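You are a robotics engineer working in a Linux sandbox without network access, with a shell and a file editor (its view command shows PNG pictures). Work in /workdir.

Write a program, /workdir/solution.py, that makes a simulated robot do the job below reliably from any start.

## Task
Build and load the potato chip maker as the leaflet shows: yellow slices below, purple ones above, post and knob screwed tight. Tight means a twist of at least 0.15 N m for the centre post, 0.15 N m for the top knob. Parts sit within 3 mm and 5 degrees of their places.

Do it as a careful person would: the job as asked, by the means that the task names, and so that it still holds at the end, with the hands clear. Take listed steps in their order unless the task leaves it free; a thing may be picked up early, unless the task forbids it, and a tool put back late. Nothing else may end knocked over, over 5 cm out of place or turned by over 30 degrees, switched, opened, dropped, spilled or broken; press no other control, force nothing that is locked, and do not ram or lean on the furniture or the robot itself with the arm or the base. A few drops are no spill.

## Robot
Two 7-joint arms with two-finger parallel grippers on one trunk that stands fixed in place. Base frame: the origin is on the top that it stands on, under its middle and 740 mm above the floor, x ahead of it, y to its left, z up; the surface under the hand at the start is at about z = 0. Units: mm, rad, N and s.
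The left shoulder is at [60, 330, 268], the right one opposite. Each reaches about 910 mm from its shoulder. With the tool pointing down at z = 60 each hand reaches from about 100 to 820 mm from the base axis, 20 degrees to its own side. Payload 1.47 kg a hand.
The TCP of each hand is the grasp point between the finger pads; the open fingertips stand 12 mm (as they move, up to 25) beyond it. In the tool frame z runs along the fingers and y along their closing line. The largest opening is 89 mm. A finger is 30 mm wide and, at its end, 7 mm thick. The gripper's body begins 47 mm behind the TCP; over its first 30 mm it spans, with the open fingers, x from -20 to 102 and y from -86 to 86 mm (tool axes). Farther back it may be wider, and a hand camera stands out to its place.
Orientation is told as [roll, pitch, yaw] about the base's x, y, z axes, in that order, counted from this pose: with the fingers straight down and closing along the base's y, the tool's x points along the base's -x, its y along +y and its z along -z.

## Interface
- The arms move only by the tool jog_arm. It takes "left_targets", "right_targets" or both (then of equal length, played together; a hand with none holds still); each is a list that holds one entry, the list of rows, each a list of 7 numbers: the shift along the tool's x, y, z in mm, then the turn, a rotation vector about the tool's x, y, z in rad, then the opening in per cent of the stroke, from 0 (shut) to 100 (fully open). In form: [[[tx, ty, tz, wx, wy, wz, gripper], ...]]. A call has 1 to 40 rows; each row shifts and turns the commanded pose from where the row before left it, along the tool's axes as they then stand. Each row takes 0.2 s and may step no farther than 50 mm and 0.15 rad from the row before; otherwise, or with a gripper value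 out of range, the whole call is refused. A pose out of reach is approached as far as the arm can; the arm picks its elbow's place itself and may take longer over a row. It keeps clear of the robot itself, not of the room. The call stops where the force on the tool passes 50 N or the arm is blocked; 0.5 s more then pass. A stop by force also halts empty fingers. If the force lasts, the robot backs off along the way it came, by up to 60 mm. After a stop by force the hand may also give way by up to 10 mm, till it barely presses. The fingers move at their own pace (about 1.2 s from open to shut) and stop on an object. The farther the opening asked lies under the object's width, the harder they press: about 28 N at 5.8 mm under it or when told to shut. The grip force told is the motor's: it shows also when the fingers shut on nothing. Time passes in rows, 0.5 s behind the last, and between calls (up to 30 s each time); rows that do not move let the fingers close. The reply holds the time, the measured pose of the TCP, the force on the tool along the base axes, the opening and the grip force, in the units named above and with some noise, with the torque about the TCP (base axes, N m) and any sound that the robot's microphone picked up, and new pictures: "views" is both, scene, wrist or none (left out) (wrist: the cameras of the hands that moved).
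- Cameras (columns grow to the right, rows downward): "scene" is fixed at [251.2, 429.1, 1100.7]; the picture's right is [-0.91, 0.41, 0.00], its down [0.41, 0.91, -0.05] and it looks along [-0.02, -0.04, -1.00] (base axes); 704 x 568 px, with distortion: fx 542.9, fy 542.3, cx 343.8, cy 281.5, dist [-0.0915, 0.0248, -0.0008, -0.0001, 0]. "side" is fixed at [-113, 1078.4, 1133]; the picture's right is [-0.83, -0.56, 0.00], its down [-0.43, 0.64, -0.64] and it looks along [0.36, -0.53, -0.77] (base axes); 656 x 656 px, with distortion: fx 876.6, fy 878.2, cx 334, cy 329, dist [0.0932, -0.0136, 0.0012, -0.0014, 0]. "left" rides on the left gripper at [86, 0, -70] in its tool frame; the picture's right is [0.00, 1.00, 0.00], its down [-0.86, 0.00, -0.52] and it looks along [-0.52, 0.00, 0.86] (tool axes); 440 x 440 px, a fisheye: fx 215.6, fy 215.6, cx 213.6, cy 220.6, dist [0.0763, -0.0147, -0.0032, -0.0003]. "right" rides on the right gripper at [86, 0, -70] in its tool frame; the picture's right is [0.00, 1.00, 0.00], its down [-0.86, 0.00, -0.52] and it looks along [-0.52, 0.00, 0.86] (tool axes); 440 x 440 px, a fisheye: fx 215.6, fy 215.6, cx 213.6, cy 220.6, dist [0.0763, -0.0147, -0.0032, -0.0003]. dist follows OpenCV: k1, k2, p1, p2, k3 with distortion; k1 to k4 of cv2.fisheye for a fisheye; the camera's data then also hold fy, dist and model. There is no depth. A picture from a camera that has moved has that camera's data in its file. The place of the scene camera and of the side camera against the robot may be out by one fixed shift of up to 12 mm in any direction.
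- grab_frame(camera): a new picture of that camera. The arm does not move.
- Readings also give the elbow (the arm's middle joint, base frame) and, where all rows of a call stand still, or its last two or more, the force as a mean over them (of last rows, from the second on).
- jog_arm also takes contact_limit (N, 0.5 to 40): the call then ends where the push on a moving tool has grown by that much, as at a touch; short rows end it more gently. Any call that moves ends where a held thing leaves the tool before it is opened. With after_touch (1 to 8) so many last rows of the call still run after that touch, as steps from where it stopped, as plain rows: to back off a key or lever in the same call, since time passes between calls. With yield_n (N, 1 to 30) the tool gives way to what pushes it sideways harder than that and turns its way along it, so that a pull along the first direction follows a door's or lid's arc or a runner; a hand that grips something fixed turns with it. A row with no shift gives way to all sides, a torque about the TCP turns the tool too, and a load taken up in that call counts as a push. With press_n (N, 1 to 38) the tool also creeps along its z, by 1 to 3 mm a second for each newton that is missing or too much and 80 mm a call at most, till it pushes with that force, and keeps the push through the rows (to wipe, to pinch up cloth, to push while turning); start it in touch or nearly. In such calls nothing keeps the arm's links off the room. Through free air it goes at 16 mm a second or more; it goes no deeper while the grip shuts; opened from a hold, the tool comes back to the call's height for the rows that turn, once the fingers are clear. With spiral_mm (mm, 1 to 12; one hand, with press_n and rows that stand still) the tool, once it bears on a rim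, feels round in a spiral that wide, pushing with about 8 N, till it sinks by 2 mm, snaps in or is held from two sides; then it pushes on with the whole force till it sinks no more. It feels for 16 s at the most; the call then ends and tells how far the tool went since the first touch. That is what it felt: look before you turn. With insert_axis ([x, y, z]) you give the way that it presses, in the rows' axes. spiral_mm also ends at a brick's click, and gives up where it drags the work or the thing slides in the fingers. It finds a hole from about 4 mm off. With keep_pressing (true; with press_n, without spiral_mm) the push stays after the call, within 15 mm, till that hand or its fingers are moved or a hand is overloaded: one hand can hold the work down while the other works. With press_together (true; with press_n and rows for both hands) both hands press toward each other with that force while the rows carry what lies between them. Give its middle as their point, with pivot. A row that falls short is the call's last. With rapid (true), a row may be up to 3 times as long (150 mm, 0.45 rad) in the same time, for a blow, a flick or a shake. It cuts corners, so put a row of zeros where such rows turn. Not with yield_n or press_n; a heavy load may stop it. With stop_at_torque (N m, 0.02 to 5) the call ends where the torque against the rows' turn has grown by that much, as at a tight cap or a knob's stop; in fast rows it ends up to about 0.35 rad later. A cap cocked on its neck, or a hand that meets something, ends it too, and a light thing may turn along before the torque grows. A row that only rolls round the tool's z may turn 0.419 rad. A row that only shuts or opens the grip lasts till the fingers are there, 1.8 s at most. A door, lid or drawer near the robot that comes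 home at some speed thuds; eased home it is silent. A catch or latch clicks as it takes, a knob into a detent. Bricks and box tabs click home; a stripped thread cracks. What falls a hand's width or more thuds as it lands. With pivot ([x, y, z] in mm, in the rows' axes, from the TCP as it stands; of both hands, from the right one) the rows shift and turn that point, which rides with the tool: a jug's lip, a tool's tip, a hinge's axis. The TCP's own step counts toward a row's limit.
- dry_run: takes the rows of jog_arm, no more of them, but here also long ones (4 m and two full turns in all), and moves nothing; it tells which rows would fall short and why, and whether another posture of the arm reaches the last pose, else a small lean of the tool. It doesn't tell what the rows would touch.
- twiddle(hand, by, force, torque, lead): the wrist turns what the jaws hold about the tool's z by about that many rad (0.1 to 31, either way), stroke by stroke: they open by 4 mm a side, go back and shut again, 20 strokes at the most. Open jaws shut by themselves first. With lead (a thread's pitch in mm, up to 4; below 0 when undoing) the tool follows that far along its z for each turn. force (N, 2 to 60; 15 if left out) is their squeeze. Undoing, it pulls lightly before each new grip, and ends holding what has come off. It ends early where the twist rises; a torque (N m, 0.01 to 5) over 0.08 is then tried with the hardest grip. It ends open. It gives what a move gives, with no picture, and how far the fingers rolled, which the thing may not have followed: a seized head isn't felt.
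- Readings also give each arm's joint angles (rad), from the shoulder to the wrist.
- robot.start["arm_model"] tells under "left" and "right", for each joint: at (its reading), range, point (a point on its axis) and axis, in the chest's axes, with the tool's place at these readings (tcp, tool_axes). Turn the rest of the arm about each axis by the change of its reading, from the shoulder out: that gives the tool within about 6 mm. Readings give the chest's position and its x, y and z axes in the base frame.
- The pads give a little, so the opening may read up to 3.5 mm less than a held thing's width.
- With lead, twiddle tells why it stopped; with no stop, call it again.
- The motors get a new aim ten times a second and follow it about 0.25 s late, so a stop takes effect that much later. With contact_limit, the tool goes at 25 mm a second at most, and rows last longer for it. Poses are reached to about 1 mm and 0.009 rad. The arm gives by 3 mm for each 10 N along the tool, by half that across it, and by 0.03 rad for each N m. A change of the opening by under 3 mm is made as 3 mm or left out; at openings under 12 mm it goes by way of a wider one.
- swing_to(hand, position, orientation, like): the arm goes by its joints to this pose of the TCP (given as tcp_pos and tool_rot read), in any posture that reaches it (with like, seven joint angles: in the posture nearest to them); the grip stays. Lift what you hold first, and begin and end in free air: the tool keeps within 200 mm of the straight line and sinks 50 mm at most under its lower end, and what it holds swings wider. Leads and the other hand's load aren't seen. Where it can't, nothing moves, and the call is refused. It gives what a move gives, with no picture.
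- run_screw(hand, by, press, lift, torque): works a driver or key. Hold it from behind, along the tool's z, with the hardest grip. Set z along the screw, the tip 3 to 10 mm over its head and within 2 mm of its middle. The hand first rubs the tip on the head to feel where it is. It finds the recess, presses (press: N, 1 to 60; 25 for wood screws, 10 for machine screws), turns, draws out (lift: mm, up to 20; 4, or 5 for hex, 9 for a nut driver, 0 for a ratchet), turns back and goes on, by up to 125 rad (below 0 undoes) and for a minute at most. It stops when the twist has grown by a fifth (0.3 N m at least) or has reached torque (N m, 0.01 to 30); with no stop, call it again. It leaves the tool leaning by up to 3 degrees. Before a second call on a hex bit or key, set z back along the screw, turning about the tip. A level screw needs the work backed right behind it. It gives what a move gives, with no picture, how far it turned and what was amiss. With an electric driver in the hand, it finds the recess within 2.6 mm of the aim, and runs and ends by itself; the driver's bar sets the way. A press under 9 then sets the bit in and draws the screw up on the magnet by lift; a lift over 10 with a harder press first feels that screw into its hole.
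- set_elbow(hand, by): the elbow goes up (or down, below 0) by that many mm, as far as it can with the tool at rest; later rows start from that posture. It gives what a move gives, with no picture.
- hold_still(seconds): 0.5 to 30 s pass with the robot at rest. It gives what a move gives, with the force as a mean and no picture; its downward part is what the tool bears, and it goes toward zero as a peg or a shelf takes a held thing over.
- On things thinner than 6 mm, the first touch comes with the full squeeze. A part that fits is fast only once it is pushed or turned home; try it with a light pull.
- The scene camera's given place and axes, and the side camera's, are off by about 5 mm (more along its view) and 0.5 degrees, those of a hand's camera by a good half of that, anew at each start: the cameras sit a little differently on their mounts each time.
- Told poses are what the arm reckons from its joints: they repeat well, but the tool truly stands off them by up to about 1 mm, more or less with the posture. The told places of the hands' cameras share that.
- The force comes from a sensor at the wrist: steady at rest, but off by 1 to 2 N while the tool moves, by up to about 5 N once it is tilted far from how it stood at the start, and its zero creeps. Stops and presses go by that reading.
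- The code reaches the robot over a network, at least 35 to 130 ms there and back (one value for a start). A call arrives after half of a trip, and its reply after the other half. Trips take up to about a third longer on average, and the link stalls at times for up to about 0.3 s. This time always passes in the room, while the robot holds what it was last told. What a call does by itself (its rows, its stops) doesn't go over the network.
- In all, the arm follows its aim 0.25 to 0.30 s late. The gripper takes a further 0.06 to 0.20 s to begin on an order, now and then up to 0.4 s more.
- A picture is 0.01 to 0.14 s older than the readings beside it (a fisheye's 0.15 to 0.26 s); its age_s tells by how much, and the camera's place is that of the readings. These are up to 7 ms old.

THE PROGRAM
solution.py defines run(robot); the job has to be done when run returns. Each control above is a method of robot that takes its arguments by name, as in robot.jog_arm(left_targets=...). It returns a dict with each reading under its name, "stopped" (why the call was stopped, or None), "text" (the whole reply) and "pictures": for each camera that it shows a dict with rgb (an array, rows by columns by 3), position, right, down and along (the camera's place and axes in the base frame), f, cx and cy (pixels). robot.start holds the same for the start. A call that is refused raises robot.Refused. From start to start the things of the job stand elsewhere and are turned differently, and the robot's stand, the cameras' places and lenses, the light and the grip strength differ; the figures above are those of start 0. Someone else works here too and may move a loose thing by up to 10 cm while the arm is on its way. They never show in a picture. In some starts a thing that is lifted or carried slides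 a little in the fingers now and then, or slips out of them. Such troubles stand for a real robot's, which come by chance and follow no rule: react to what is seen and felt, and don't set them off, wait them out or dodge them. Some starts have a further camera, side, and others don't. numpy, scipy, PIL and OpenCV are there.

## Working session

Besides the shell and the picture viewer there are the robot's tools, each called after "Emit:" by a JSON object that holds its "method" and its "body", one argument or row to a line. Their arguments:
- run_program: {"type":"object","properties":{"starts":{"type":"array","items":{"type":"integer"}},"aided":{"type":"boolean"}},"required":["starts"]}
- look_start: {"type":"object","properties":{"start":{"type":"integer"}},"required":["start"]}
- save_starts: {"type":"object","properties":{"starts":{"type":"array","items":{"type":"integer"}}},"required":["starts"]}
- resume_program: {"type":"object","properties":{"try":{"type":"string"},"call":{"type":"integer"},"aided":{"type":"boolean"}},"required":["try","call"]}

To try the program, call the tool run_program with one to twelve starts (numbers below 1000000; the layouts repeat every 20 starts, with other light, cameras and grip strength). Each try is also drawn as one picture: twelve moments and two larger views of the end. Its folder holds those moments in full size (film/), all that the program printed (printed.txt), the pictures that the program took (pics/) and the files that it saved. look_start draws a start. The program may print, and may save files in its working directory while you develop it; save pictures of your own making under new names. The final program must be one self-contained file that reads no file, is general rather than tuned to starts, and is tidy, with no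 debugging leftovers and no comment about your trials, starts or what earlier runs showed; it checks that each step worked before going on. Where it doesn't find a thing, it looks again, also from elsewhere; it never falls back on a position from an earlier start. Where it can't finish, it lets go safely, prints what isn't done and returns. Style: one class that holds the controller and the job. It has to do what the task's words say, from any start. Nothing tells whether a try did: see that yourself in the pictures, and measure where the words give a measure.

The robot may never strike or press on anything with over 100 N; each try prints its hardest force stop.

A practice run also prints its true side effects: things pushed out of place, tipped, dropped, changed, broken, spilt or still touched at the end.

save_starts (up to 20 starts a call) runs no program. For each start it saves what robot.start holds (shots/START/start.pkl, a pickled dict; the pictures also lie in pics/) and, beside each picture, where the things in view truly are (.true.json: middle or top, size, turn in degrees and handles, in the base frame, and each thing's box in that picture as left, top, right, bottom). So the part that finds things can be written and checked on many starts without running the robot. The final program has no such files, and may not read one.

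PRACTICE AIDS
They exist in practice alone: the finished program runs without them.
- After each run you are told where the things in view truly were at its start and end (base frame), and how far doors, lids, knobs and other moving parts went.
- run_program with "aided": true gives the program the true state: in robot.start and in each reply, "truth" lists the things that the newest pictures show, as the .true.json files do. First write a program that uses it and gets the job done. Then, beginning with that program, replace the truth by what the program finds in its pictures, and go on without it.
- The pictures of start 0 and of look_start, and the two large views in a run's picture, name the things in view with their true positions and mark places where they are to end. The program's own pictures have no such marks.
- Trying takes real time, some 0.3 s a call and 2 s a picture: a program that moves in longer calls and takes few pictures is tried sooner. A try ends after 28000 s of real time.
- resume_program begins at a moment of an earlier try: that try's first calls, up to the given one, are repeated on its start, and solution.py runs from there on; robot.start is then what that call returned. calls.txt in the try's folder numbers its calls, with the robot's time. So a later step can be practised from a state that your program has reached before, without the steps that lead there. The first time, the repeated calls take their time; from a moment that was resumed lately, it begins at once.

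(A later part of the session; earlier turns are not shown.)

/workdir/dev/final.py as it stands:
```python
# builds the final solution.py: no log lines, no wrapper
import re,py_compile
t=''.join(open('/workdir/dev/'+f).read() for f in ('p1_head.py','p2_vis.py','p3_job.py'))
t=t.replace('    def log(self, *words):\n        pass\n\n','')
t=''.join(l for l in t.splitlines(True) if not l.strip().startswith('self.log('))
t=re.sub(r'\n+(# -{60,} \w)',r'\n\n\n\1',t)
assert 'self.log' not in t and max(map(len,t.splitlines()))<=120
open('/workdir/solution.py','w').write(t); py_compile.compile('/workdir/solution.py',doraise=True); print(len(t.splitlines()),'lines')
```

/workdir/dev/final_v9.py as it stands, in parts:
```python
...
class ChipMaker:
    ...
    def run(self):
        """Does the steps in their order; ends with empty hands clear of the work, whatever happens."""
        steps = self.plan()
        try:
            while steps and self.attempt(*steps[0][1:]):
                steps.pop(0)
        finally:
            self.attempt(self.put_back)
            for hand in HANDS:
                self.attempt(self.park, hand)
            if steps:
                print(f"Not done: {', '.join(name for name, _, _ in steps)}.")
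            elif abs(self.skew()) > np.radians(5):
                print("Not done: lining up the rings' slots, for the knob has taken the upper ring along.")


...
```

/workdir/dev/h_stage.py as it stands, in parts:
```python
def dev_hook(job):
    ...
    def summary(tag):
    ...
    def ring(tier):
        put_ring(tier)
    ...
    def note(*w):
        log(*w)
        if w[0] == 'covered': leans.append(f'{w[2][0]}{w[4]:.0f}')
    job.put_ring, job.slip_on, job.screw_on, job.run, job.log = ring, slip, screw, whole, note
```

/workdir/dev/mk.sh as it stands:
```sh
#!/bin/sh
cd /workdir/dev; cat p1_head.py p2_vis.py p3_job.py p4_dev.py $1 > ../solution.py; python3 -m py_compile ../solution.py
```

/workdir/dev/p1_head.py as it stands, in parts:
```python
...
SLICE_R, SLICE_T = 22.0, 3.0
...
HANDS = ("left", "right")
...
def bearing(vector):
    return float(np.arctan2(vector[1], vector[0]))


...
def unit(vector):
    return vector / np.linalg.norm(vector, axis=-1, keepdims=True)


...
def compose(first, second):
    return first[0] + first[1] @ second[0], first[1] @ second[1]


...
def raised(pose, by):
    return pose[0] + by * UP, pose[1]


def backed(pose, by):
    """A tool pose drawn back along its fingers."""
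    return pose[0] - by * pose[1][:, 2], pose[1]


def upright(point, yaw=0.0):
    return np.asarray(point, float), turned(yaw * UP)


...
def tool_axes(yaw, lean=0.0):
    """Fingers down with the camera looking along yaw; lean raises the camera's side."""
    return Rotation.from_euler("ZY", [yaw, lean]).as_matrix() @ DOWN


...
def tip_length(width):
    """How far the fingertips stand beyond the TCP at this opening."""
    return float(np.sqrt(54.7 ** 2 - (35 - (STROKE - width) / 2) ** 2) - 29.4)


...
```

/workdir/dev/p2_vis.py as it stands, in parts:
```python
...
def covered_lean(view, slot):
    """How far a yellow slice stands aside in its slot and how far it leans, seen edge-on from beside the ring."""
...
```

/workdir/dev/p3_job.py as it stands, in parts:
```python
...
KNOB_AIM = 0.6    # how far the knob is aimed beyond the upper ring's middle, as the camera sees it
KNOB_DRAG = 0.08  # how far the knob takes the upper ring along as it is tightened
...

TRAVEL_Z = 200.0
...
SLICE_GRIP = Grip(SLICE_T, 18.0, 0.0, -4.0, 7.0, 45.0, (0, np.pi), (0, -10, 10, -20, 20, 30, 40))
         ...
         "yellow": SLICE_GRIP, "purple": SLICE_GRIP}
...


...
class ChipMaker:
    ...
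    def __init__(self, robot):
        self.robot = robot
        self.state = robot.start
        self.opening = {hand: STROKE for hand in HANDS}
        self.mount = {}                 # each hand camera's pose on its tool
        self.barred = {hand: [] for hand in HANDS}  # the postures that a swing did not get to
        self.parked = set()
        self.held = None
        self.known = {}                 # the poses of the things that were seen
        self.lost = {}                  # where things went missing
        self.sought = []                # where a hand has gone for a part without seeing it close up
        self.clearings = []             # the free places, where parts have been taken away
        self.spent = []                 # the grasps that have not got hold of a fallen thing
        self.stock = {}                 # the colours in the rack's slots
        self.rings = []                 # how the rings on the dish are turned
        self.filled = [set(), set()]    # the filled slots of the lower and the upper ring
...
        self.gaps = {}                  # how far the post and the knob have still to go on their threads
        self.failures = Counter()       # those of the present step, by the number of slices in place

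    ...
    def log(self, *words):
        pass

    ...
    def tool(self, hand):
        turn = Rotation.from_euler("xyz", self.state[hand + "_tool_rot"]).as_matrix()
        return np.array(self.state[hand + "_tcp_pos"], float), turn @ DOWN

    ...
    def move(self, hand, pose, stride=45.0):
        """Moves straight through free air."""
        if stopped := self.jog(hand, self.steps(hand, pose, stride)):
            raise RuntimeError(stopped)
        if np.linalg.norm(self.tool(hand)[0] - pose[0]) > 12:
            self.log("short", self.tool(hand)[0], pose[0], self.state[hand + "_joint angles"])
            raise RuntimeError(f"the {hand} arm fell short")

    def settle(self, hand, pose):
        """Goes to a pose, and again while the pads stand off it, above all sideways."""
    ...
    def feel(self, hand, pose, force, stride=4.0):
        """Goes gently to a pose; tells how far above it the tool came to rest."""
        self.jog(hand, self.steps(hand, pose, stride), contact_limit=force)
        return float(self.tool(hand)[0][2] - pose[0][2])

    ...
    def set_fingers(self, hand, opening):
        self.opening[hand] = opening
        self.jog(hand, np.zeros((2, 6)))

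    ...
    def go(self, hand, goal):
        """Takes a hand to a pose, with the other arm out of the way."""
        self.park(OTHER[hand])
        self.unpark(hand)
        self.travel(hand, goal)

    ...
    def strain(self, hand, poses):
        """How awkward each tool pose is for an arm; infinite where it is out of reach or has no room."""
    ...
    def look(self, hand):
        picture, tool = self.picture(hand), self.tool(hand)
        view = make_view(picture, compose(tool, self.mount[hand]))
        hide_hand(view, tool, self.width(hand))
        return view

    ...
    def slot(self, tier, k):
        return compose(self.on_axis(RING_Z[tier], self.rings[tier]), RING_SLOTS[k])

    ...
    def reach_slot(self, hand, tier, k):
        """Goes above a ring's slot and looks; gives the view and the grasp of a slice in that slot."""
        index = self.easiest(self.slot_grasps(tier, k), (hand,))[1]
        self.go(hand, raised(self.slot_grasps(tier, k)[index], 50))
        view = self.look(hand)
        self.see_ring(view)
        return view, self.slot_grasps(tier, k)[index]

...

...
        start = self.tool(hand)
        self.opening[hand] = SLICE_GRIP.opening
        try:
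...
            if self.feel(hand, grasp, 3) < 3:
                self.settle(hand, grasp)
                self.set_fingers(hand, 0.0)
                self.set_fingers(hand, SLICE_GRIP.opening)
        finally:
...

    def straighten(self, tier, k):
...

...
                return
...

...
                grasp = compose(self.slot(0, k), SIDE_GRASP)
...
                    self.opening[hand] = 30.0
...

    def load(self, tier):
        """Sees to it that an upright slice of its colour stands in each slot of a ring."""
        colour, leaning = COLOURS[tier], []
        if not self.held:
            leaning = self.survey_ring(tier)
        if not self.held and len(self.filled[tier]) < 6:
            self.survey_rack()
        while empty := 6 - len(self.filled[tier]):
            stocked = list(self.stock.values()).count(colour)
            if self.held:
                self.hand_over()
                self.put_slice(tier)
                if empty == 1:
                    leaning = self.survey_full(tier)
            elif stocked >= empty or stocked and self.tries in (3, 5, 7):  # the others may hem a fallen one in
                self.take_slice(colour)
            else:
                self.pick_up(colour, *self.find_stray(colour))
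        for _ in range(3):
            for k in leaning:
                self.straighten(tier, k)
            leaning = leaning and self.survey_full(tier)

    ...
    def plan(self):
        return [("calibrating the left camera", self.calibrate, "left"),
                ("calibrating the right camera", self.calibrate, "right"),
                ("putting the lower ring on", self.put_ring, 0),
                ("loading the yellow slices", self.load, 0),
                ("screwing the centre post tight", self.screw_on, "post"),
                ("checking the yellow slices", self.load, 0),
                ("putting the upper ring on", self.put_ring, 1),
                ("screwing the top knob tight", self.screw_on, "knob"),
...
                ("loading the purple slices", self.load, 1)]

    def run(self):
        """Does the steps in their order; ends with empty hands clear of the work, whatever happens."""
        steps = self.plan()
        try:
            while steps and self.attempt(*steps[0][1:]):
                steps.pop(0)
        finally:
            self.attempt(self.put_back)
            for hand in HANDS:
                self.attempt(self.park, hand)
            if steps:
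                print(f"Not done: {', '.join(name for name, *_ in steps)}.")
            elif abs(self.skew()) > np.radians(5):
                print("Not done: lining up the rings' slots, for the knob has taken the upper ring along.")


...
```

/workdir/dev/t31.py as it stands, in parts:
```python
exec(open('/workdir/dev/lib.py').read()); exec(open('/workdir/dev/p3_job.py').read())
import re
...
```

```bash
cd /workdir && python3 - <<'E'
import re
p='/workdir/dev/p3_job.py'; t=open(p).read()
a=t.index('    def straighten(self, tier, k):'); b=t.index('    def load(self, tier):')
print(t[a:b])
t=t[:a]+'''    def pinch(self, hand, grasp):
        """Goes straight to a slice that leans in its slot, pinches it upright, and comes back the same way."""
        start = self.tool(hand)
        self.opening[hand] = SLICE_GRIP.opening
        try:
            self.settle(hand, (grasp[0] + 22 * unit(start[0] - grasp[0]), grasp[1]))
            if self.feel(hand, grasp, 3) < 3:
                self.settle(hand, grasp)
                self.set_fingers(hand, 0.0)
                self.set_fingers(hand, SLICE_GRIP.opening)
        finally:
            self.move(hand, start, 15.0)

    def straighten(self, tier, k):
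        self.opening["left"] = SLICE_GRIP.opening
        self.pinch("left", raised(self.reach_slot("left", tier, k)[1], 4))

    def straighten_covered(self, hand, slot):
        """From beside the rings: looks at the yellow slice in a slot, and pinches it as long as it leans."""
        for pinches in range(5):
            aside, lean = covered_lean(self.look(hand), slot)
            self.log('covered', round(np.degrees(bearing(slot[1][:, 0]))), hand, aside, np.degrees(lean))
            if abs(lean) < 0.08:
                return
            if pinches < 4:
                self.pinch(hand, compose(slot, compose(upright([0, aside - FLOP * np.sign(lean), 0]), SIDE_GRASP)))
        print("Not done: standing a yellow slice upright that has tipped under the upper ring.")

    def check_covered(self):
        """Sees to each yellow slice that a hand gets to, for the work above may have tipped it."""
        for hand in sorted(HANDS, key=lambda one: one in self.parked):
            for k in sorted(self.unchecked):
                grasp = compose(self.slot(0, k), SIDE_GRASP)
                if np.isfinite(self.strain(hand, [grasp, backed(grasp, 70)])).all():
                    self.unchecked.remove(k)
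                    self.opening[hand] = 30.0
                    self.go(hand, backed(grasp, 70))
                    self.straighten_covered(hand, self.slot(0, k))

'''+t[b:]
t=t.replace('''                *[(f"checking yellow slice {k + 1} again", self.straighten_covered, k) for k in range(6)],
''','''                ("checking the covered slices", self.check_covered),
''')
t=t.replace("name for name, _, _ in steps","name for name, *_ in steps")
t=t.replace('''        self.gaps = {} ''','''        self.unchecked = set(range(6))  # the lower ring's slots that have not been looked at since it was covered
        self.gaps = {} ''')
t=re.sub(r'SIDE_GRASP = .*\n','''# Under the upper ring a slice is pinched by its outer edge, with the camera on the outside.
SIDE_GRASP = backed((np.array([30.0, 0.0, -2.0]), tool_axes(np.pi, -0.27)), tip_length(SLICE_T))
''',t)
t=t.replace('''KNOB_DRAG = 0.08  # how far the knob takes the upper ring along as it is tightened
''','''KNOB_DRAG = 0.08  # how far the knob takes the upper ring along as it is tightened
FLOP = 2.6        # how far a slice that has tipped is seen beside the middle of its slot
''')
open(p,'w').write(t)
p='/workdir/dev/h_stage.py'; t=open(p).read()
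t=t.replace("f'{w[1]}{w[2][0]}:{w[4]:.0f}'","f'{w[2][0]}{w[4]:.0f}'")
t=t.replace("        if tier and not job.tries: summary('before')\n","").replace("        if kind == 'knob': summary('tight')\n","")
open(p,'w').write(t)
E
grep -n "def load" -A28 dev/p3_job.py | tail -10; python3 dev/final.py && sh dev/mk.sh h_stage.py; grep -c "STEP" /dev/null; grep -h "leans" runs/128_start*/log.txt | grep -v None | cut -c1-100 | awk '{m=0; for(i=4;i<=NF;i++){v=$i; gsub(/[][,]/,"",v); if (v<0) v=-v; if (v+0>m) m=v+0}; printf "%s ", m}'
```

```text
    def straighten(self, tier, k):
        """Pinches a slice that leans in its slot upright."""
        hand = "left"
        self.log("righting", tier, k)
        self.opening[hand] = SLICE_GRIP.opening
        grasp = raised(self.reach_slot(hand, tier, k)[1], 4)
        self.settle(hand, raised(grasp, 22))
        if self.feel(hand, grasp, 3) < 3:
            self.settle(hand, grasp)
            self.set_fingers(hand, 0.0)
            self.set_fingers(hand, SLICE_GRIP.opening)
        self.rise(hand, 50)

    def straighten_covered(self, k):
        """Looks in under the upper ring at a yellow slice, where a hand gets to it, and pinches it if it leans."""
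        grasp = compose(self.slot(0, k), SIDE_GRASP)
        hands = [hand for hand in HANDS if np.isfinite(self.strain(hand, [grasp, backed(grasp, 70)])).all()]
        if not hands or self.tries > 2:
            return
        hand = min(hands, key=lambda one: one in self.parked)
        self.opening[hand] = 30.0
        self.go(hand, backed(grasp, 70))
        for _ in range(3):
            aside, lean = covered_lean(self.look(hand), self.slot(0, k))
            self.log('covered', k, hand, aside, np.degrees(lean))
            if abs(lean) < 0.07:
                return
            pinch = compose(self.slot(0, k), compose(upright([0, aside - 2.6 * np.sign(lean), 0]), SIDE_GRASP))
            self.opening[hand] = SLICE_GRIP.opening
            self.settle(hand, backed(pinch, 25))
            if self.feel(hand, pinch, 3) < 3:
                self.settle(hand, pinch)
                self.set_fingers(hand, 0.0)
                self.set_fingers(hand, SLICE_GRIP.opening)
            self.move(hand, backed(grasp, 70), 15.0)


928-            for k in leaning:
929-                self.straighten(tier, k)
930-            leaning = leaning and self.survey_full(tier)
931-
932-    def survey_full(self, tier):
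933-        leaning = self.survey_ring(tier)
934-        if len(self.filled[tier]) < 6:
935-            raise RuntimeError(f"a {COLOURS[tier]} slice is not in its slot")
936-        return leaning
937-
1753 lines
0
0.017 0.022 0.013 0.031 0.039 0.026 0.017 0.013 0.009 0.013 0.026 0.017 0.026 0.026 0.017 0.022 0.017 0.022 0.026 0.035 0.022 0.022 0.022 0.022 0.035 0.031 0.035 0.022 0.017 0.017 0.013 0.026 0.017 0.022 0.026 0.017 
```

Emit:
{"method": "run_program", "body": {
  "starts": [981,998,1000,1002,1003,1005,1006,1010,1011,1013,1016,1017],
  "aided": true
}}

```text
start 981: the program ran to its end; ended at 1044 s after 664 calls; force stops 0; side effects: none; picture: runs/134_start981/film.png
truly, at the start (base frame, mm): drip dish middle [347.0, 353.0, 21.0], turned 86.0 degrees; slotted ring middle [247.0, -131.0, 13.0], turned -84.0 degrees; yellow potato slice middle [212.0, 646.0, 28.0], turned -104.0 degrees; yellow potato slice middle [255.0, 636.0, 28.0], turned -104.0 degrees; yellow potato slice middle [298.0, 625.0, 28.0], turned -104.0 degrees; yellow potato slice middle [340.0, 614.0, 28.0], turned -104.0 degrees; yellow potato slice middle [383.0, 603.0, 28.0], turned -104.0 degrees; yellow potato slice middle [426.0, 593.0, 28.0], turned -104.0 degrees; slotted ring middle [387.0, -26.0, 13.0], turned -84.0 degrees; purple potato slice middle [232.0, 724.0, 28.0], turned -104.0 degrees; purple potato slice middle [275.0, 713.0, 28.0], turned -104.0 degrees; purple potato slice middle [317.0, 703.0, 28.0], turned -104.0 degrees; purple potato slice middle [360.0, 692.0, 28.0], turned -104.0 degrees; purple potato slice middle [403.0, 681.0, 28.0], turned -104.0 degrees; purple potato slice middle [445.0, 670.0, 28.0], turned -104.0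 degrees; centre post middle [415.0, -154.0, 49.0], turned 96.0 degrees
truly, at the end (base frame, mm): drip dish middle [347.0, 354.0, 21.0], turned 85.0 degrees; slotted ring middle [348.0, 353.0, 95.0], turned -24.0 degrees; yellow potato slice middle [388.0, 385.0, 35.0], turned -145.0 degrees; yellow potato slice middle [343.0, 406.0, 35.0], turned -84.0 degrees; yellow potato slice middle [307.0, 328.0, 35.0], turned -145.0 degrees; yellow potato slice middle [303.0, 376.0, 35.0], turned 155.0 degrees; slotted ring middle [347.0, 355.0, 19.0], turned -25.0 degrees; purple potato slice middle [394.0, 333.0, 111.0], turned 157.0 degrees; purple potato slice middle [389.0, 384.0, 111.0], turned -145.0 degrees; purple potato slice middle [353.0, 304.0, 111.0], turned 96.0 degrees; purple potato slice middle [342.0, 404.0, 111.0], turned -84.0 degrees; purple potato slice middle [307.0, 325.0, 111.0], turned -144.0 degrees; purple potato slice middle [302.0, 374.0, 111.0], turned 156.0 degrees; top knob middle [347.0, 354.0, 118.0], turned 138.0 degrees; maze leaflet middle [585.0, 270.0, 833.0], turned -90.0 degrees
The post is tight at 0.38 N m.
Setback: the ring was moved.
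ring on 8 8 8 8 8 8 skew 5
knob on 8 8 8 8 - 8 skew 5
The knob is tight at 0.34 N m.
Setback: the purple slice slipped out of the fingers.
Setback: the purple slice slipped out of the fingers.
end 8 8 8 8 8 - skew 1
seen l1 l7 l-0 l0 l4 r-2

start 998: the program ran to its end; ended at 1014 s after 644 calls; force stops 0; side effects: none; picture: runs/134_start998/film.png
truly, at the start (base frame, mm): drip dish middle [343.0, 99.0, 21.0], turned 169.0 degrees; slotted ring middle [255.0, -406.0, 13.0], turned -92.0 degrees; yellow potato slice middle [244.0, 330.0, 28.0], turned -86.0 degrees; yellow potato slice middle [288.0, 333.0, 28.0], turned -86.0 degrees; yellow potato slice middle [332.0, 337.0, 28.0], turned -86.0 degrees; yellow potato slice middle [376.0, 340.0, 28.0], turned -86.0 degrees; yellow potato slice middle [419.0, 343.0, 28.0], turned -86.0 degrees; yellow potato slice middle [463.0, 347.0, 28.0], turned -86.0 degrees; slotted ring middle [407.0, -321.0, 13.0], turned -92.0 degrees; purple potato slice middle [238.0, 410.0, 28.0], turned -86.0 degrees; purple potato slice middle [282.0, 413.0, 28.0], turned -86.0 degrees; purple potato slice middle [326.0, 416.0, 28.0], turned -86.0 degrees; purple potato slice middle [370.0, 420.0, 28.0], turned -86.0 degrees; purple potato slice middle [413.0, 423.0, 28.0], turned -86.0 degrees; purple potato slice middle [457.0, 426.0, 28.0], turned -86.0 degrees; centre post middle [418.0, -451.0, 49.0], turned 88.0 degrees
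truly, at the end (base frame, mm): drip dish middle [342.0, 98.0, 21.0], turned 170.0 degrees; slotted ring middle [342.0, 98.0, 19.0], turned -9.0 degrees; yellow potato slice middle [312.0, 60.0, 35.0], turned -128.0 degrees; yellow potato slice middle [373.0, 136.0, 35.0], turned 51.0 degrees; yellow potato slice middle [294.0, 105.0, 35.0], turned -9.0 degrees; yellow potato slice middle [325.0, 145.0, 35.0], turned -68.0 degrees; slotted ring middle [343.0, 98.0, 95.0], turned -8.0 degrees; purple potato slice middle [362.0, 50.0, 111.0], turned 113.0 degrees; purple potato slice middle [393.0, 91.0, 111.0], turned 172.0 degrees; purple potato slice middle [312.0, 57.0, 111.0], turned 53.0 degrees; purple potato slice middle [375.0, 138.0, 111.0], turned -127.0 degrees; purple potato slice middle [294.0, 104.0, 111.0], turned 172.0 degrees; purple potato slice middle [325.0, 143.0, 111.0], turned 113.0 degrees; centre post middle [342.0, 98.0, 72.0], turned 169.0 degrees; top knob middle [342.0, 98.0, 118.0], turned 103.0 degrees
Setback: the yellow slice slipped out of the fingers.
The post is tight at 0.34 N m.
ring on 8 8 8 37 8 8 skew 5
knob on 8 8 8 - - 8 skew 5
The knob is tight at 0.28 N m.
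Setback: the purple slice slipped out of the fingers.
end 8 8 8 37 8 8 skew 1
seen r1 r1 r2 r-1 l-1 l-1

start 1000: the program ran to its end; ended at 892 s after 569 calls; force stops 0; side effects: none; picture: runs/134_start1000/film.png
truly, at the start (base frame, mm): drip dish middle [322.0, 311.0, 21.0], turned 58.0 degrees; slotted ring middle [239.0, -54.0, 13.0], turned -89.0 degrees; yellow potato slice middle [214.0, 578.0, 28.0], turned -93.0 degrees; yellow potato slice middle [258.0, 576.0, 28.0], turned -93.0 degrees; yellow potato slice middle [302.0, 574.0, 28.0], turned -93.0 degrees; yellow potato slice middle [346.0, 571.0, 28.0], turned -93.0 degrees; yellow potato slice middle [390.0, 569.0, 28.0], turned -93.0 degrees; yellow potato slice middle [434.0, 566.0, 28.0], turned -93.0 degrees; slotted ring middle [389.0, 37.0, 13.0], turned -89.0 degrees; purple potato slice middle [218.0, 658.0, 28.0], turned -93.0 degrees; purple potato slice middle [262.0, 656.0, 28.0], turned -93.0 degrees; purple potato slice middle [306.0, 653.0, 28.0], turned -93.0 degrees; purple potato slice middle [350.0, 651.0, 28.0], turned -93.0 degrees; purple potato slice middle [394.0, 649.0, 28.0], turned -93.0 degrees; purple potato slice middle [438.0, 646.0, 28.0], turned -93.0 degrees; centre post middle [405.0, -93.0, 49.0], turned 91.0 degrees
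truly, at the end (base frame, mm): drip dish middle [321.0, 310.0, 21.0], turned 58.0 degrees; slotted ring middle [321.0, 311.0, 95.0], turned -32.0 degrees; yellow potato slice middle [364.0, 283.0, 35.0], turned 147.0 degrees; yellow potato slice middle [367.0, 333.0, 35.0], turned -154.0 degrees; yellow potato slice middle [324.0, 362.0, 35.0], turned -93.0 degrees; yellow potato slice middle [278.0, 289.0, 35.0], turned -153.0 degrees; yellow potato slice middle [282.0, 338.0, 35.0], turned 147.0 degrees; slotted ring middle [322.0, 311.0, 19.0], turned -33.0 degrees; purple potato slice middle [365.0, 284.0, 111.0], turned 148.0 degrees; purple potato slice middle [366.0, 336.0, 111.0], turned -152.0 degrees; purple potato slice middle [319.0, 260.0, 111.0], turned 88.0 degrees; purple potato slice middle [323.0, 362.0, 111.0], turned -92.0 degrees; purple potato slice middle [278.0, 287.0, 111.0], turned -153.0 degrees; purple potato slice middle [280.0, 337.0, 111.0], turned 148.0 degrees; top knob middle [321.0, 310.0, 118.0], turned 137.0 degrees; maze leaflet middle [585.0, 270.0, 833.0], turned -90.0 degrees
The post is tight at 0.44 N m.
ring on 8 8 8 8 8 8 skew 4
knob on 8 8 8 8 - 8 skew 4
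The knob is tight at 0.29 N m.
end 8 8 8 8 - 8 skew 1
seen l-1 l-0 l2 l-1

start 1002: the program ran to its end; ended at 981 s after 630 calls; force stops 0; side effects: none; picture: runs/134_start1002/film.png
truly, at the start (base frame, mm): drip dish middle [326.0, -33.0, 21.0], turned -166.0 degrees; slotted ring middle [243.0, -446.0, 13.0], turned -79.0 degrees; yellow potato slice middle [217.0, 249.0, 28.0], turned -85.0 degrees; yellow potato slice middle [261.0, 252.0, 28.0], turned -85.0 degrees; yellow potato slice middle [305.0, 256.0, 28.0], turned -85.0 degrees; yellow potato slice middle [349.0, 260.0, 28.0], turned -85.0 degrees; yellow potato slice middle [393.0, 263.0, 28.0], turned -85.0 degrees; yellow potato slice middle [436.0, 267.0, 28.0], turned -85.0 degrees; slotted ring middle [373.0, -328.0, 13.0], turned -79.0 degrees; purple potato slice middle [210.0, 328.0, 28.0], turned -85.0 degrees; purple potato slice middle [254.0, 332.0, 28.0], turned -85.0 degrees; purple potato slice middle [298.0, 336.0, 28.0], turned -85.0 degrees; purple potato slice middle [342.0, 339.0, 28.0], turned -85.0 degrees; purple potato slice middle [386.0, 343.0, 28.0], turned -85.0 degrees; purple potato slice middle [430.0, 347.0, 28.0], turned -85.0 degrees; centre post middle [413.0, -453.0, 49.0], turned 101.0 degrees
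truly, at the end (base frame, mm): drip dish middle [326.0, -33.0, 21.0], turned -166.0 degrees; slotted ring middle [326.0, -32.0, 19.0], turned 38.0 degrees; yellow potato slice middle [286.0, -64.0, 35.0], turned 38.0 degrees; yellow potato slice middle [365.0, -2.0, 35.0], turned 37.0 degrees; yellow potato slice middle [280.0, -13.0, 35.0], turned -22.0 degrees; yellow potato slice middle [319.0, 18.0, 35.0], turned -82.0 degrees; slotted ring middle [325.0, -32.0, 95.0], turned -20.0 degrees; purple potato slice middle [334.0, -81.0, 111.0], turned 100.0 degrees; purple potato slice middle [372.0, -51.0, 111.0], turned -21.0 degrees; purple potato slice middle [285.0, -65.0, 111.0], turned 39.0 degrees; purple potato slice middle [363.0, -1.0, 111.0], turned 39.0 degrees; purple potato slice middle [277.0, -14.0, 111.0], turned -21.0 degrees; purple potato slice middle [317.0, 19.0, 111.0], turned -81.0 degrees; top knob middle [326.0, -33.0, 118.0], turned 149.0 degrees
The post is tight at 0.33 N m.
ring on 8 8 8 23 10 8 skew 4
knob on 8 8 8 - 10 8 skew 4
The knob is tight at 0.29 N m.
Setback: the purple slice slipped out of the fingers.
end 8 8 8 - 9 8 skew 2
seen l1 l1 l1 l0 l2 l-1

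start 1003: the program ran to its end; ended at 932 s after 590 calls; force stops 0; side effects: none; picture: runs/134_start1003/film.png
truly, at the start (base frame, mm): drip dish middle [284.0, 331.0, 21.0], turned -132.0 degrees; slotted ring middle [181.0, -161.0, 13.0], turned -89.0 degrees; yellow potato slice middle [178.0, 624.0, 28.0], turned -96.0 degrees; yellow potato slice middle [222.0, 619.0, 28.0], turned -96.0 degrees; yellow potato slice middle [265.0, 615.0, 28.0], turned -96.0 degrees; yellow potato slice middle [309.0, 610.0, 28.0], turned -96.0 degrees; yellow potato slice middle [353.0, 606.0, 28.0], turned -96.0 degrees; yellow potato slice middle [397.0, 601.0, 28.0], turned -96.0 degrees; slotted ring middle [329.0, -68.0, 13.0], turned -89.0 degrees; purple potato slice middle [186.0, 704.0, 28.0], turned -96.0 degrees; purple potato slice middle [230.0, 699.0, 28.0], turned -96.0 degrees; purple potato slice middle [274.0, 694.0, 28.0], turned -96.0 degrees; purple potato slice middle [317.0, 690.0, 28.0], turned -96.0 degrees; purple potato slice middle [361.0, 685.0, 28.0], turned -96.0 degrees; purple potato slice middle [405.0, 681.0, 28.0], turned -96.0 degrees; centre post middle [346.0, -198.0, 49.0], turned 91.0 degrees
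truly, at the end (base frame, mm): drip dish middle [283.0, 335.0, 21.0], turned -135.0 degrees; slotted ring middle [284.0, 335.0, 19.0], turned -92.0 degrees; yellow potato slice middle [328.0, 359.0, 35.0], turned -153.0 degrees; yellow potato slice middle [327.0, 309.0, 35.0], turned 148.0 degrees; yellow potato slice middle [286.0, 386.0, 35.0], turned -92.0 degrees; yellow potato slice middle [241.0, 363.0, 35.0], turned 148.0 degrees; yellow potato slice middle [239.0, 311.0, 35.0], turned -152.0 degrees; slotted ring middle [284.0, 334.0, 95.0], turned -30.0 degrees; purple potato slice middle [328.0, 360.0, 111.0], turned -150.0 degrees; purple potato slice middle [327.0, 309.0, 111.0], turned 150.0 degrees; purple potato slice middle [284.0, 385.0, 111.0], turned -90.0 degrees; purple potato slice middle [284.0, 284.0, 111.0], turned 89.0 degrees; purple potato slice middle [241.0, 359.0, 111.0], turned 150.0 degrees; purple potato slice middle [242.0, 311.0, 111.0], turned -151.0 degrees; top knob middle [283.0, 335.0, 118.0], turned 96.0 degrees
The post is tight at 0.37 N m.
ring on 8 8 8 8 8 8 skew 5
Setback: the knob was moved.
knob on 8 8 8 8 - 8 skew 5
The knob is tight at 0.29 N m.
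Setback: the purple slice slipped out of the fingers.
end 8 8 8 8 - 8 skew 2
seen l1 l5 l2 l4 l3

start 1005: the program ran to its end; ended at 918 s after 586 calls; force stops 0; side effects: none; picture: runs/134_start1005/film.png
truly, at the start (base frame, mm): drip dish middle [281.0, 147.0, 21.0], turned 54.0 degrees; slotted ring middle [234.0, -209.0, 13.0], turned -93.0 degrees; yellow potato slice middle [173.0, 512.0, 28.0], turned -98.0 degrees; yellow potato slice middle [217.0, 506.0, 28.0], turned -98.0 degrees; yellow potato slice middle [260.0, 500.0, 28.0], turned -98.0 degrees; yellow potato slice middle [304.0, 494.0, 28.0], turned -98.0 degrees; yellow potato slice middle [348.0, 488.0, 28.0], turned -98.0 degrees; yellow potato slice middle [391.0, 482.0, 28.0], turned -98.0 degrees; slotted ring middle [390.0, -128.0, 13.0], turned -93.0 degrees; purple potato slice middle [184.0, 591.0, 28.0], turned -98.0 degrees; purple potato slice middle [228.0, 585.0, 28.0], turned -98.0 degrees; purple potato slice middle [271.0, 579.0, 28.0], turned -98.0 degrees; purple potato slice middle [315.0, 573.0, 28.0], turned -98.0 degrees; purple potato slice middle [358.0, 567.0, 28.0], turned -98.0 degrees; purple potato slice middle [402.0, 561.0, 28.0], turned -98.0 degrees; centre post middle [397.0, -259.0, 49.0], turned 87.0 degrees
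truly, at the end (base frame, mm): drip dish middle [281.0, 147.0, 21.0], turned 54.0 degrees; slotted ring middle [282.0, 147.0, 95.0], turned -69.0 degrees; yellow potato slice middle [250.0, 107.0, 35.0], turned 51.0 degrees; yellow potato slice middle [314.0, 187.0, 35.0], turned -128.0 degrees; yellow potato slice middle [234.0, 154.0, 35.0], turned 172.0 degrees; yellow potato slice middle [264.0, 192.0, 35.0], turned 112.0 degrees; slotted ring middle [282.0, 147.0, 19.0], turned -68.0 degrees; purple potato slice middle [301.0, 100.0, 111.0], turned 112.0 degrees; purple potato slice middle [332.0, 139.0, 111.0], turned 172.0 degrees; purple potato slice middle [251.0, 108.0, 111.0], turned 51.0 degrees; purple potato slice middle [313.0, 186.0, 111.0], turned -128.0 degrees; purple potato slice middle [233.0, 155.0, 111.0], turned 171.0 degrees; purple potato slice middle [265.0, 192.0, 111.0], turned 111.0 degrees; top knob middle [281.0, 147.0, 118.0], turned 71.0 degrees; maze leaflet middle [535.0, 220.0, 833.0], turned -90.0 degrees
The post is tight at 0.28 N m.
ring on 8 8 8 8 8 8 skew 4
knob on 8 8 8 - - - skew 4
The knob is tight at 0.36 N m.
Setback: it found no way there; nothing moved.
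end 8 8 8 8 8 8 skew -1
seen r-1 r-1 r-0 l2

start 1006: the program ran to its end; ended at 1010 s after 659 calls; force stops 0; side effects: none; picture: runs/134_start1006/film.png
truly, at the start (base frame, mm): drip dish middle [289.0, -122.0, 21.0], turned 165.0 degrees; slotted ring middle [158.0, -586.0, 13.0], turned -104.0 degrees; yellow potato slice middle [190.0, 77.0, 28.0], turned -92.0 degrees; yellow potato slice middle [234.0, 75.0, 28.0], turned -92.0 degrees; yellow potato slice middle [278.0, 74.0, 28.0], turned -92.0 degrees; yellow potato slice middle [322.0, 73.0, 28.0], turned -92.0 degrees; yellow potato slice middle [366.0, 72.0, 28.0], turned -92.0 degrees; yellow potato slice middle [410.0, 71.0, 28.0], turned -92.0 degrees; slotted ring middle [325.0, -535.0, 13.0], turned -104.0 degrees; purple potato slice middle [192.0, 157.0, 28.0], turned -92.0 degrees; purple potato slice middle [236.0, 155.0, 28.0], turned -92.0 degrees; purple potato slice middle [280.0, 154.0, 28.0], turned -92.0 degrees; purple potato slice middle [324.0, 153.0, 28.0], turned -92.0 degrees; purple potato slice middle [368.0, 152.0, 28.0], turned -92.0 degrees; purple potato slice middle [412.0, 151.0, 28.0], turned -92.0 degrees; centre post middle [308.0, -665.0, 49.0], turned 76.0 degrees
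truly, at the end (base frame, mm): drip dish middle [288.0, -122.0, 21.0], turned 166.0 degrees; slotted ring middle [288.0, -122.0, 19.0], turned 29.0 degrees; yellow potato slice middle [330.0, -147.0, 35.0], turned -30.0 degrees; yellow potato slice middle [331.0, -98.0, 35.0], turned 29.0 degrees; yellow potato slice middle [244.0, -96.0, 35.0], turned -31.0 degrees; yellow potato slice middle [289.0, -72.0, 35.0], turned -90.0 degrees; slotted ring middle [289.0, -122.0, 95.0], turned -30.0 degrees; purple potato slice middle [330.0, -146.0, 111.0], turned -30.0 degrees; purple potato slice middle [289.0, -172.0, 111.0], turned 90.0 degrees; purple potato slice middle [244.0, -148.0, 111.0], turned 30.0 degrees; purple potato slice middle [330.0, -97.0, 111.0], turned 30.0 degrees; purple potato slice middle [245.0, -96.0, 111.0], turned -30.0 degrees; purple potato slice middle [289.0, -70.0, 111.0], turned -90.0 degrees; centre post middle [288.0, -122.0, 72.0], turned 156.0 degrees; top knob middle [288.0, -122.0, 118.0], turned 159.0 degrees
The post is tight at 0.31 N m.
ring on 8 8 8 8 8 8 skew 5
knob on 8 - - 8 8 8 skew 5
The knob is tight at 0.38 N m.
Setback: the purple slice slipped out of the fingers.
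end 8 - - 8 8 8 skew 1
seen l1 l1 l0 l0 l-2

start 1010: the program ran to its end; ended at 912 s after 573 calls; force stops 0; side effects: none; picture: runs/134_start1010/film.png
truly, at the start (base frame, mm): drip dish middle [288.0, 358.0, 21.0], turned 31.0 degrees; slotted ring middle [177.0, -52.0, 13.0], turned -92.0 degrees; yellow potato slice middle [165.0, 613.0, 28.0], turned -89.0 degrees; yellow potato slice middle [209.0, 614.0, 28.0], turned -89.0 degrees; yellow potato slice middle [253.0, 615.0, 28.0], turned -89.0 degrees; yellow potato slice middle [297.0, 615.0, 28.0], turned -89.0 degrees; yellow potato slice middle [341.0, 616.0, 28.0], turned -89.0 degrees; yellow potato slice middle [385.0, 617.0, 28.0], turned -89.0 degrees; slotted ring middle [331.0, 32.0, 13.0], turned -92.0 degrees; purple potato slice middle [164.0, 693.0, 28.0], turned -89.0 degrees; purple potato slice middle [208.0, 694.0, 28.0], turned -89.0 degrees; purple potato slice middle [252.0, 695.0, 28.0], turned -89.0 degrees; purple potato slice middle [296.0, 695.0, 28.0], turned -89.0 degrees; purple potato slice middle [340.0, 696.0, 28.0], turned -89.0 degrees; purple potato slice middle [384.0, 697.0, 28.0], turned -89.0 degrees; centre post middle [340.0, -99.0, 49.0], turned 88.0 degrees
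truly, at the end (base frame, mm): drip dish middle [288.0, 358.0, 21.0], turned 31.0 degrees; slotted ring middle [289.0, 358.0, 19.0], turned -84.0 degrees; yellow potato slice middle [331.0, 389.0, 35.0], turned -144.0 degrees; yellow potato slice middle [336.0, 338.0, 35.0], turned 156.0 degrees; yellow potato slice middle [285.0, 410.0, 35.0], turned -84.0 degrees; yellow potato slice middle [295.0, 307.0, 35.0], turned 96.0 degrees; yellow potato slice middle [242.0, 379.0, 35.0], turned 157.0 degrees; yellow potato slice middle [248.0, 328.0, 35.0], turned -143.0 degrees; slotted ring middle [289.0, 358.0, 95.0], turned -23.0 degrees; purple potato slice middle [337.0, 339.0, 111.0], turned 158.0 degrees; purple potato slice middle [330.0, 389.0, 111.0], turned -142.0 degrees; purple potato slice middle [297.0, 307.0, 111.0], turned 97.0 degrees; purple potato slice middle [283.0, 409.0, 111.0], turned -82.0 degrees; purple potato slice middle [251.0, 329.0, 111.0], turned -142.0 degrees; purple potato slice middle [245.0, 377.0, 111.0], turned 157.0 degrees; centre post middle [288.0, 358.0, 72.0], turned 137.0 degrees
The post is tight at 0.43 N m.
ring on 8 8 8 8 8 8 skew 4
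knob on 8 8 8 8 8 8 skew 4
The knob is tight at 0.28 N m.
end 8 8 8 8 8 8 skew 1
seen l2 l2 l2 l0

start 1011: the program ran to its end; ended at 1018 s after 644 calls; force stops 0; side effects: none; picture: runs/134_start1011/film.png
truly, at the start (base frame, mm): drip dish middle [340.0, 137.0, 21.0], turned 78.0 degrees; slotted ring middle [234.0, -412.0, 13.0], turned -87.0 degrees; yellow potato slice middle [226.0, 325.0, 28.0], turned -88.0 degrees; yellow potato slice middle [270.0, 326.0, 28.0], turned -88.0 degrees; yellow potato slice middle [313.0, 328.0, 28.0], turned -88.0 degrees; yellow potato slice middle [357.0, 329.0, 28.0], turned -88.0 degrees; yellow potato slice middle [401.0, 331.0, 28.0], turned -88.0 degrees; yellow potato slice middle [445.0, 332.0, 28.0], turned -88.0 degrees; slotted ring middle [380.0, -316.0, 13.0], turned -87.0 degrees; purple potato slice middle [223.0, 405.0, 28.0], turned -88.0 degrees; purple potato slice middle [267.0, 406.0, 28.0], turned -88.0 degrees; purple potato slice middle [311.0, 407.0, 28.0], turned -88.0 degrees; purple potato slice middle [355.0, 409.0, 28.0], turned -88.0 degrees; purple potato slice middle [399.0, 410.0, 28.0], turned -88.0 degrees; purple potato slice middle [443.0, 412.0, 28.0], turned -88.0 degrees; centre post middle [401.0, -445.0, 49.0], turned 93.0 degrees
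truly, at the end (base frame, mm): drip dish middle [340.0, 137.0, 21.0], turned 79.0 degrees; slotted ring middle [340.0, 137.0, 19.0], turned -4.0 degrees; yellow potato slice middle [392.0, 133.0, 35.0], turned 177.0 degrees; yellow potato slice middle [367.0, 177.0, 35.0], turned 56.0 degrees; yellow potato slice middle [318.0, 183.0, 35.0], turned -64.0 degrees; yellow potato slice middle [290.0, 141.0, 35.0], turned -4.0 degrees; slotted ring middle [340.0, 136.0, 95.0], turned -63.0 degrees; purple potato slice middle [362.0, 93.0, 111.0], turned 117.0 degrees; purple potato slice middle [389.0, 133.0, 111.0], turned 177.0 degrees; purple potato slice middle [312.0, 93.0, 111.0], turned 57.0 degrees; purple potato slice middle [368.0, 178.0, 111.0], turned -123.0 degrees; purple potato slice middle [292.0, 139.0, 111.0], turned 177.0 degrees; purple potato slice middle [318.0, 179.0, 111.0], turned 117.0 degrees; top knob middle [340.0, 137.0, 118.0], turned 140.0 degrees
The post is tight at 0.31 N m.
ring on 8 8 8 7 23 37 skew 4
knob on 8 8 8 - - 37 skew 4
The knob is tight at 0.31 N m.
end 8 8 8 - 23 37 skew 1
seen r2 r-0 r1 r-6 r-9 r3 l0 l-1

start 1013: the program ran to its end; ended at 1000 s after 623 calls; force stops 0; side effects: none; picture: runs/134_start1013/film.png
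truly, at the start (base frame, mm): drip dish middle [332.0, 117.0, 21.0], turned -17.0 degrees; slotted ring middle [226.0, -305.0, 13.0], turned -91.0 degrees; yellow potato slice middle [230.0, 372.0, 28.0], turned -75.0 degrees; yellow potato slice middle [273.0, 384.0, 28.0], turned -75.0 degrees; yellow potato slice middle [315.0, 395.0, 28.0], turned -75.0 degrees; yellow potato slice middle [358.0, 406.0, 28.0], turned -75.0 degrees; yellow potato slice middle [400.0, 418.0, 28.0], turned -75.0 degrees; yellow potato slice middle [443.0, 429.0, 28.0], turned -75.0 degrees; slotted ring middle [378.0, -218.0, 13.0], turned -91.0 degrees; purple potato slice middle [210.0, 450.0, 28.0], turned -75.0 degrees; purple potato slice middle [252.0, 461.0, 28.0], turned -75.0 degrees; purple potato slice middle [295.0, 472.0, 28.0], turned -75.0 degrees; purple potato slice middle [337.0, 484.0, 28.0], turned -75.0 degrees; purple potato slice middle [380.0, 495.0, 28.0], turned -75.0 degrees; purple potato slice middle [422.0, 506.0, 28.0], turned -75.0 degrees; centre post middle [390.0, -348.0, 49.0], turned 89.0 degrees
truly, at the end (base frame, mm): drip dish middle [332.0, 117.0, 21.0], turned -17.0 degrees; slotted ring middle [333.0, 116.0, 19.0], turned -68.0 degrees; yellow potato slice middle [384.0, 108.0, 35.0], turned 173.0 degrees; yellow potato slice middle [363.0, 154.0, 35.0], turned 52.0 degrees; yellow potato slice middle [303.0, 78.0, 35.0], turned -127.0 degrees; yellow potato slice middle [282.0, 123.0, 35.0], turned -8.0 degrees; yellow potato slice middle [314.0, 163.0, 35.0], turned -68.0 degrees; slotted ring middle [332.0, 116.0, 95.0], turned -68.0 degrees; purple potato slice middle [383.0, 109.0, 111.0], turned 173.0 degrees; purple potato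 slice middle [301.0, 75.0, 111.0], turned 52.0 degrees; purple potato slice middle [364.0, 157.0, 111.0], turned -128.0 degrees; purple potato slice middle [284.0, 122.0, 111.0], turned 172.0 degrees; purple potato slice middle [314.0, 161.0, 111.0], turned 113.0 degrees; centre post middle [332.0, 117.0, 72.0], turned 139.0 degrees; top knob middle [332.0, 117.0, 118.0], turned 101.0 degrees; maze leaflet middle [585.0, 120.0, 833.0], turned -90.0 degrees
The post is tight at 0.34 N m.
ring on 8 8 8 8 8 37 skew 5
knob on 8 8 8 8 - 37 skew 5
The knob is tight at 0.33 N m.
end 8 8 8 8 8 37 skew 0
seen r1 r0 r3 r3 l-1 l2

start 1016: the program ran to its end; ended at 931 s after 577 calls; force stops 0; side effects: none; picture: runs/134_start1016/film.png
truly, at the start (base frame, mm): drip dish middle [285.0, 307.0, 21.0], turned -11.0 degrees; slotted ring middle [167.0, -130.0, 13.0], turned -88.0 degrees; yellow potato slice middle [179.0, 522.0, 28.0], turned -81.0 degrees; yellow potato slice middle [222.0, 529.0, 28.0], turned -81.0 degrees; yellow potato slice middle [265.0, 536.0, 28.0], turned -81.0 degrees; yellow potato slice middle [309.0, 543.0, 28.0], turned -81.0 degrees; yellow potato slice middle [352.0, 550.0, 28.0], turned -81.0 degrees; yellow potato slice middle [396.0, 557.0, 28.0], turned -81.0 degrees; slotted ring middle [315.0, -36.0, 13.0], turned -88.0 degrees; purple potato slice middle [166.0, 601.0, 28.0], turned -81.0 degrees; purple potato slice middle [209.0, 608.0, 28.0], turned -81.0 degrees; purple potato slice middle [253.0, 615.0, 28.0], turned -81.0 degrees; purple potato slice middle [296.0, 622.0, 28.0], turned -81.0 degrees; purple potato slice middle [340.0, 629.0, 28.0], turned -81.0 degrees; purple potato slice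 middle [383.0, 636.0, 28.0], turned -81.0 degrees; centre post middle [334.0, -165.0, 49.0], turned 92.0 degrees
truly, at the end (base frame, mm): drip dish middle [285.0, 307.0, 21.0], turned -10.0 degrees; slotted ring middle [286.0, 307.0, 19.0], turned -95.0 degrees; yellow potato slice middle [333.0, 329.0, 35.0], turned -155.0 degrees; yellow potato slice middle [329.0, 279.0, 35.0], turned 145.0 degrees; yellow potato slice middle [283.0, 257.0, 35.0], turned 85.0 degrees; yellow potato slice middle [290.0, 357.0, 35.0], turned -95.0 degrees; yellow potato slice middle [239.0, 285.0, 35.0], turned -155.0 degrees; yellow potato slice middle [247.0, 334.0, 35.0], turned 145.0 degrees; slotted ring middle [286.0, 308.0, 95.0], turned -33.0 degrees; purple potato slice middle [328.0, 280.0, 111.0], turned 147.0 degrees; purple potato slice middle [330.0, 331.0, 111.0], turned -153.0 degrees; purple potato slice middle [284.0, 257.0, 111.0], turned 87.0 degrees; purple potato slice middle [287.0, 358.0, 111.0], turned -93.0 degrees; purple potato slice middle [241.0, 286.0, 111.0], turned -153.0 degrees; purple potato slice middle [244.0, 335.0, 111.0], turned 147.0 degrees; centre post middle [285.0, 307.0, 72.0], turned 143.0 degrees
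The post is tight at 0.37 N m.
ring on 8 8 8 22 9 8 skew 6
Setback: the knob was moved.
knob on 8 8 8 22 9 8 skew 6
The knob is tight at 0.30 N m.
end 8 8 8 22 9 8 skew 2
seen l0 l4 l-0 l-0

start 1017: the program ran to its end; ended at 960 s after 603 calls; force stops 0; side effects: none; picture: runs/134_start1017/film.png
truly, at the start (base frame, mm): drip dish middle [362.0, -145.0, 21.0], turned -93.0 degrees; slotted ring middle [225.0, -593.0, 13.0], turned -83.0 degrees; yellow potato slice middle [232.0, 170.0, 28.0], turned -99.0 degrees; yellow potato slice middle [276.0, 163.0, 28.0], turned -99.0 degrees; yellow potato slice middle [319.0, 156.0, 28.0], turned -99.0 degrees; yellow potato slice middle [363.0, 149.0, 28.0], turned -99.0 degrees; yellow potato slice middle [406.0, 142.0, 28.0], turned -99.0 degrees; yellow potato slice middle [450.0, 135.0, 28.0], turned -99.0 degrees; slotted ring middle [363.0, -486.0, 13.0], turned -83.0 degrees; purple potato slice middle [245.0, 249.0, 28.0], turned -99.0 degrees; purple potato slice middle [289.0, 242.0, 28.0], turned -99.0 degrees; purple potato slice middle [332.0, 235.0, 28.0], turned -99.0 degrees; purple potato slice middle [375.0, 228.0, 28.0], turned -99.0 degrees; purple potato slice middle [419.0, 221.0, 28.0], turned -99.0 degrees; purple potato slice middle [462.0, 214.0, 28.0], turned -99.0 degrees; centre post middle [393.0, -613.0, 49.0], turned 97.0 degrees
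truly, at the end (base frame, mm): drip dish middle [360.0, -146.0, 21.0], turned -93.0 degrees; slotted ring middle [361.0, -145.0, 19.0], turned -26.0 degrees; yellow potato slice middle [365.0, -195.0, 35.0], turned -86.0 degrees; yellow potato slice middle [318.0, -174.0, 35.0], turned 34.0 degrees; yellow potato slice middle [315.0, -123.0, 35.0], turned -26.0 degrees; slotted ring middle [361.0, -145.0, 95.0], turned -26.0 degrees; purple potato slice middle [364.0, -193.0, 111.0], turned -86.0 degrees; purple potato slice middle [404.0, -166.0, 111.0], turned -26.0 degrees; purple potato slice middle [318.0, -173.0, 111.0], turned 34.0 degrees; purple potato slice middle [401.0, -118.0, 111.0], turned 33.0 degrees; purple potato slice middle [314.0, -122.0, 111.0], turned -26.0 degrees; purple potato slice middle [358.0, -93.0, 111.0], turned -86.0 degrees; top knob middle [360.0, -146.0, 118.0], turned 144.0 degrees; maze leaflet middle [585.0, -180.0, 833.0], turned -90.0 degrees
The post is tight at 0.28 N m.
ring on 8 8 8 8 8 8 skew 5
knob on - - 8 8 8 - skew 5
The knob is tight at 0.29 N m.
end - - 8 8 8 - skew 0
seen r2 r-2 r0 r0 r-1
```

```bash
cd /workdir && python3 dev/final.py && wc -l solution.py && cp solution.py dev/final_v10.py && python3 -m py_compile solution.py && ls dev runs | tail -80
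```

```text
1753 lines
1753 solution.py
116_start923
117_start923
118_start940
118_start941
118_start942
118_start943
118_start944
118_start945
118_start946
118_start947
118_start948
118_start949
119_start942
120_start942
121_start950
121_start951
121_start952
121_start953
121_start954
121_start955
121_start956
121_start957
121_start958
121_start959
122_start960
122_start961
122_start962
122_start963
122_start964
122_start965
122_start966
122_start967
122_start968
122_start969
123_start956
123_start965
123_start966
123_start969
124_start970
124_start971
124_start972
124_start973
124_start974
124_start975
124_start976
124_start977
124_start978
124_start979
125_start975
126_start975
127_start975
128_start980
128_start981
128_start982
128_start983
128_start984
128_start985
128_start986
128_start987
128_start988
128_start989
128_start997
128_start998
129_start981
130_start998
131_start981
132_start998
133_start975
134_start1000
134_start1002
134_start1003
134_start1005
134_start1006
134_start1010
134_start1011
134_start1013
134_start1016
134_start1017
134_start981
134_start998
```

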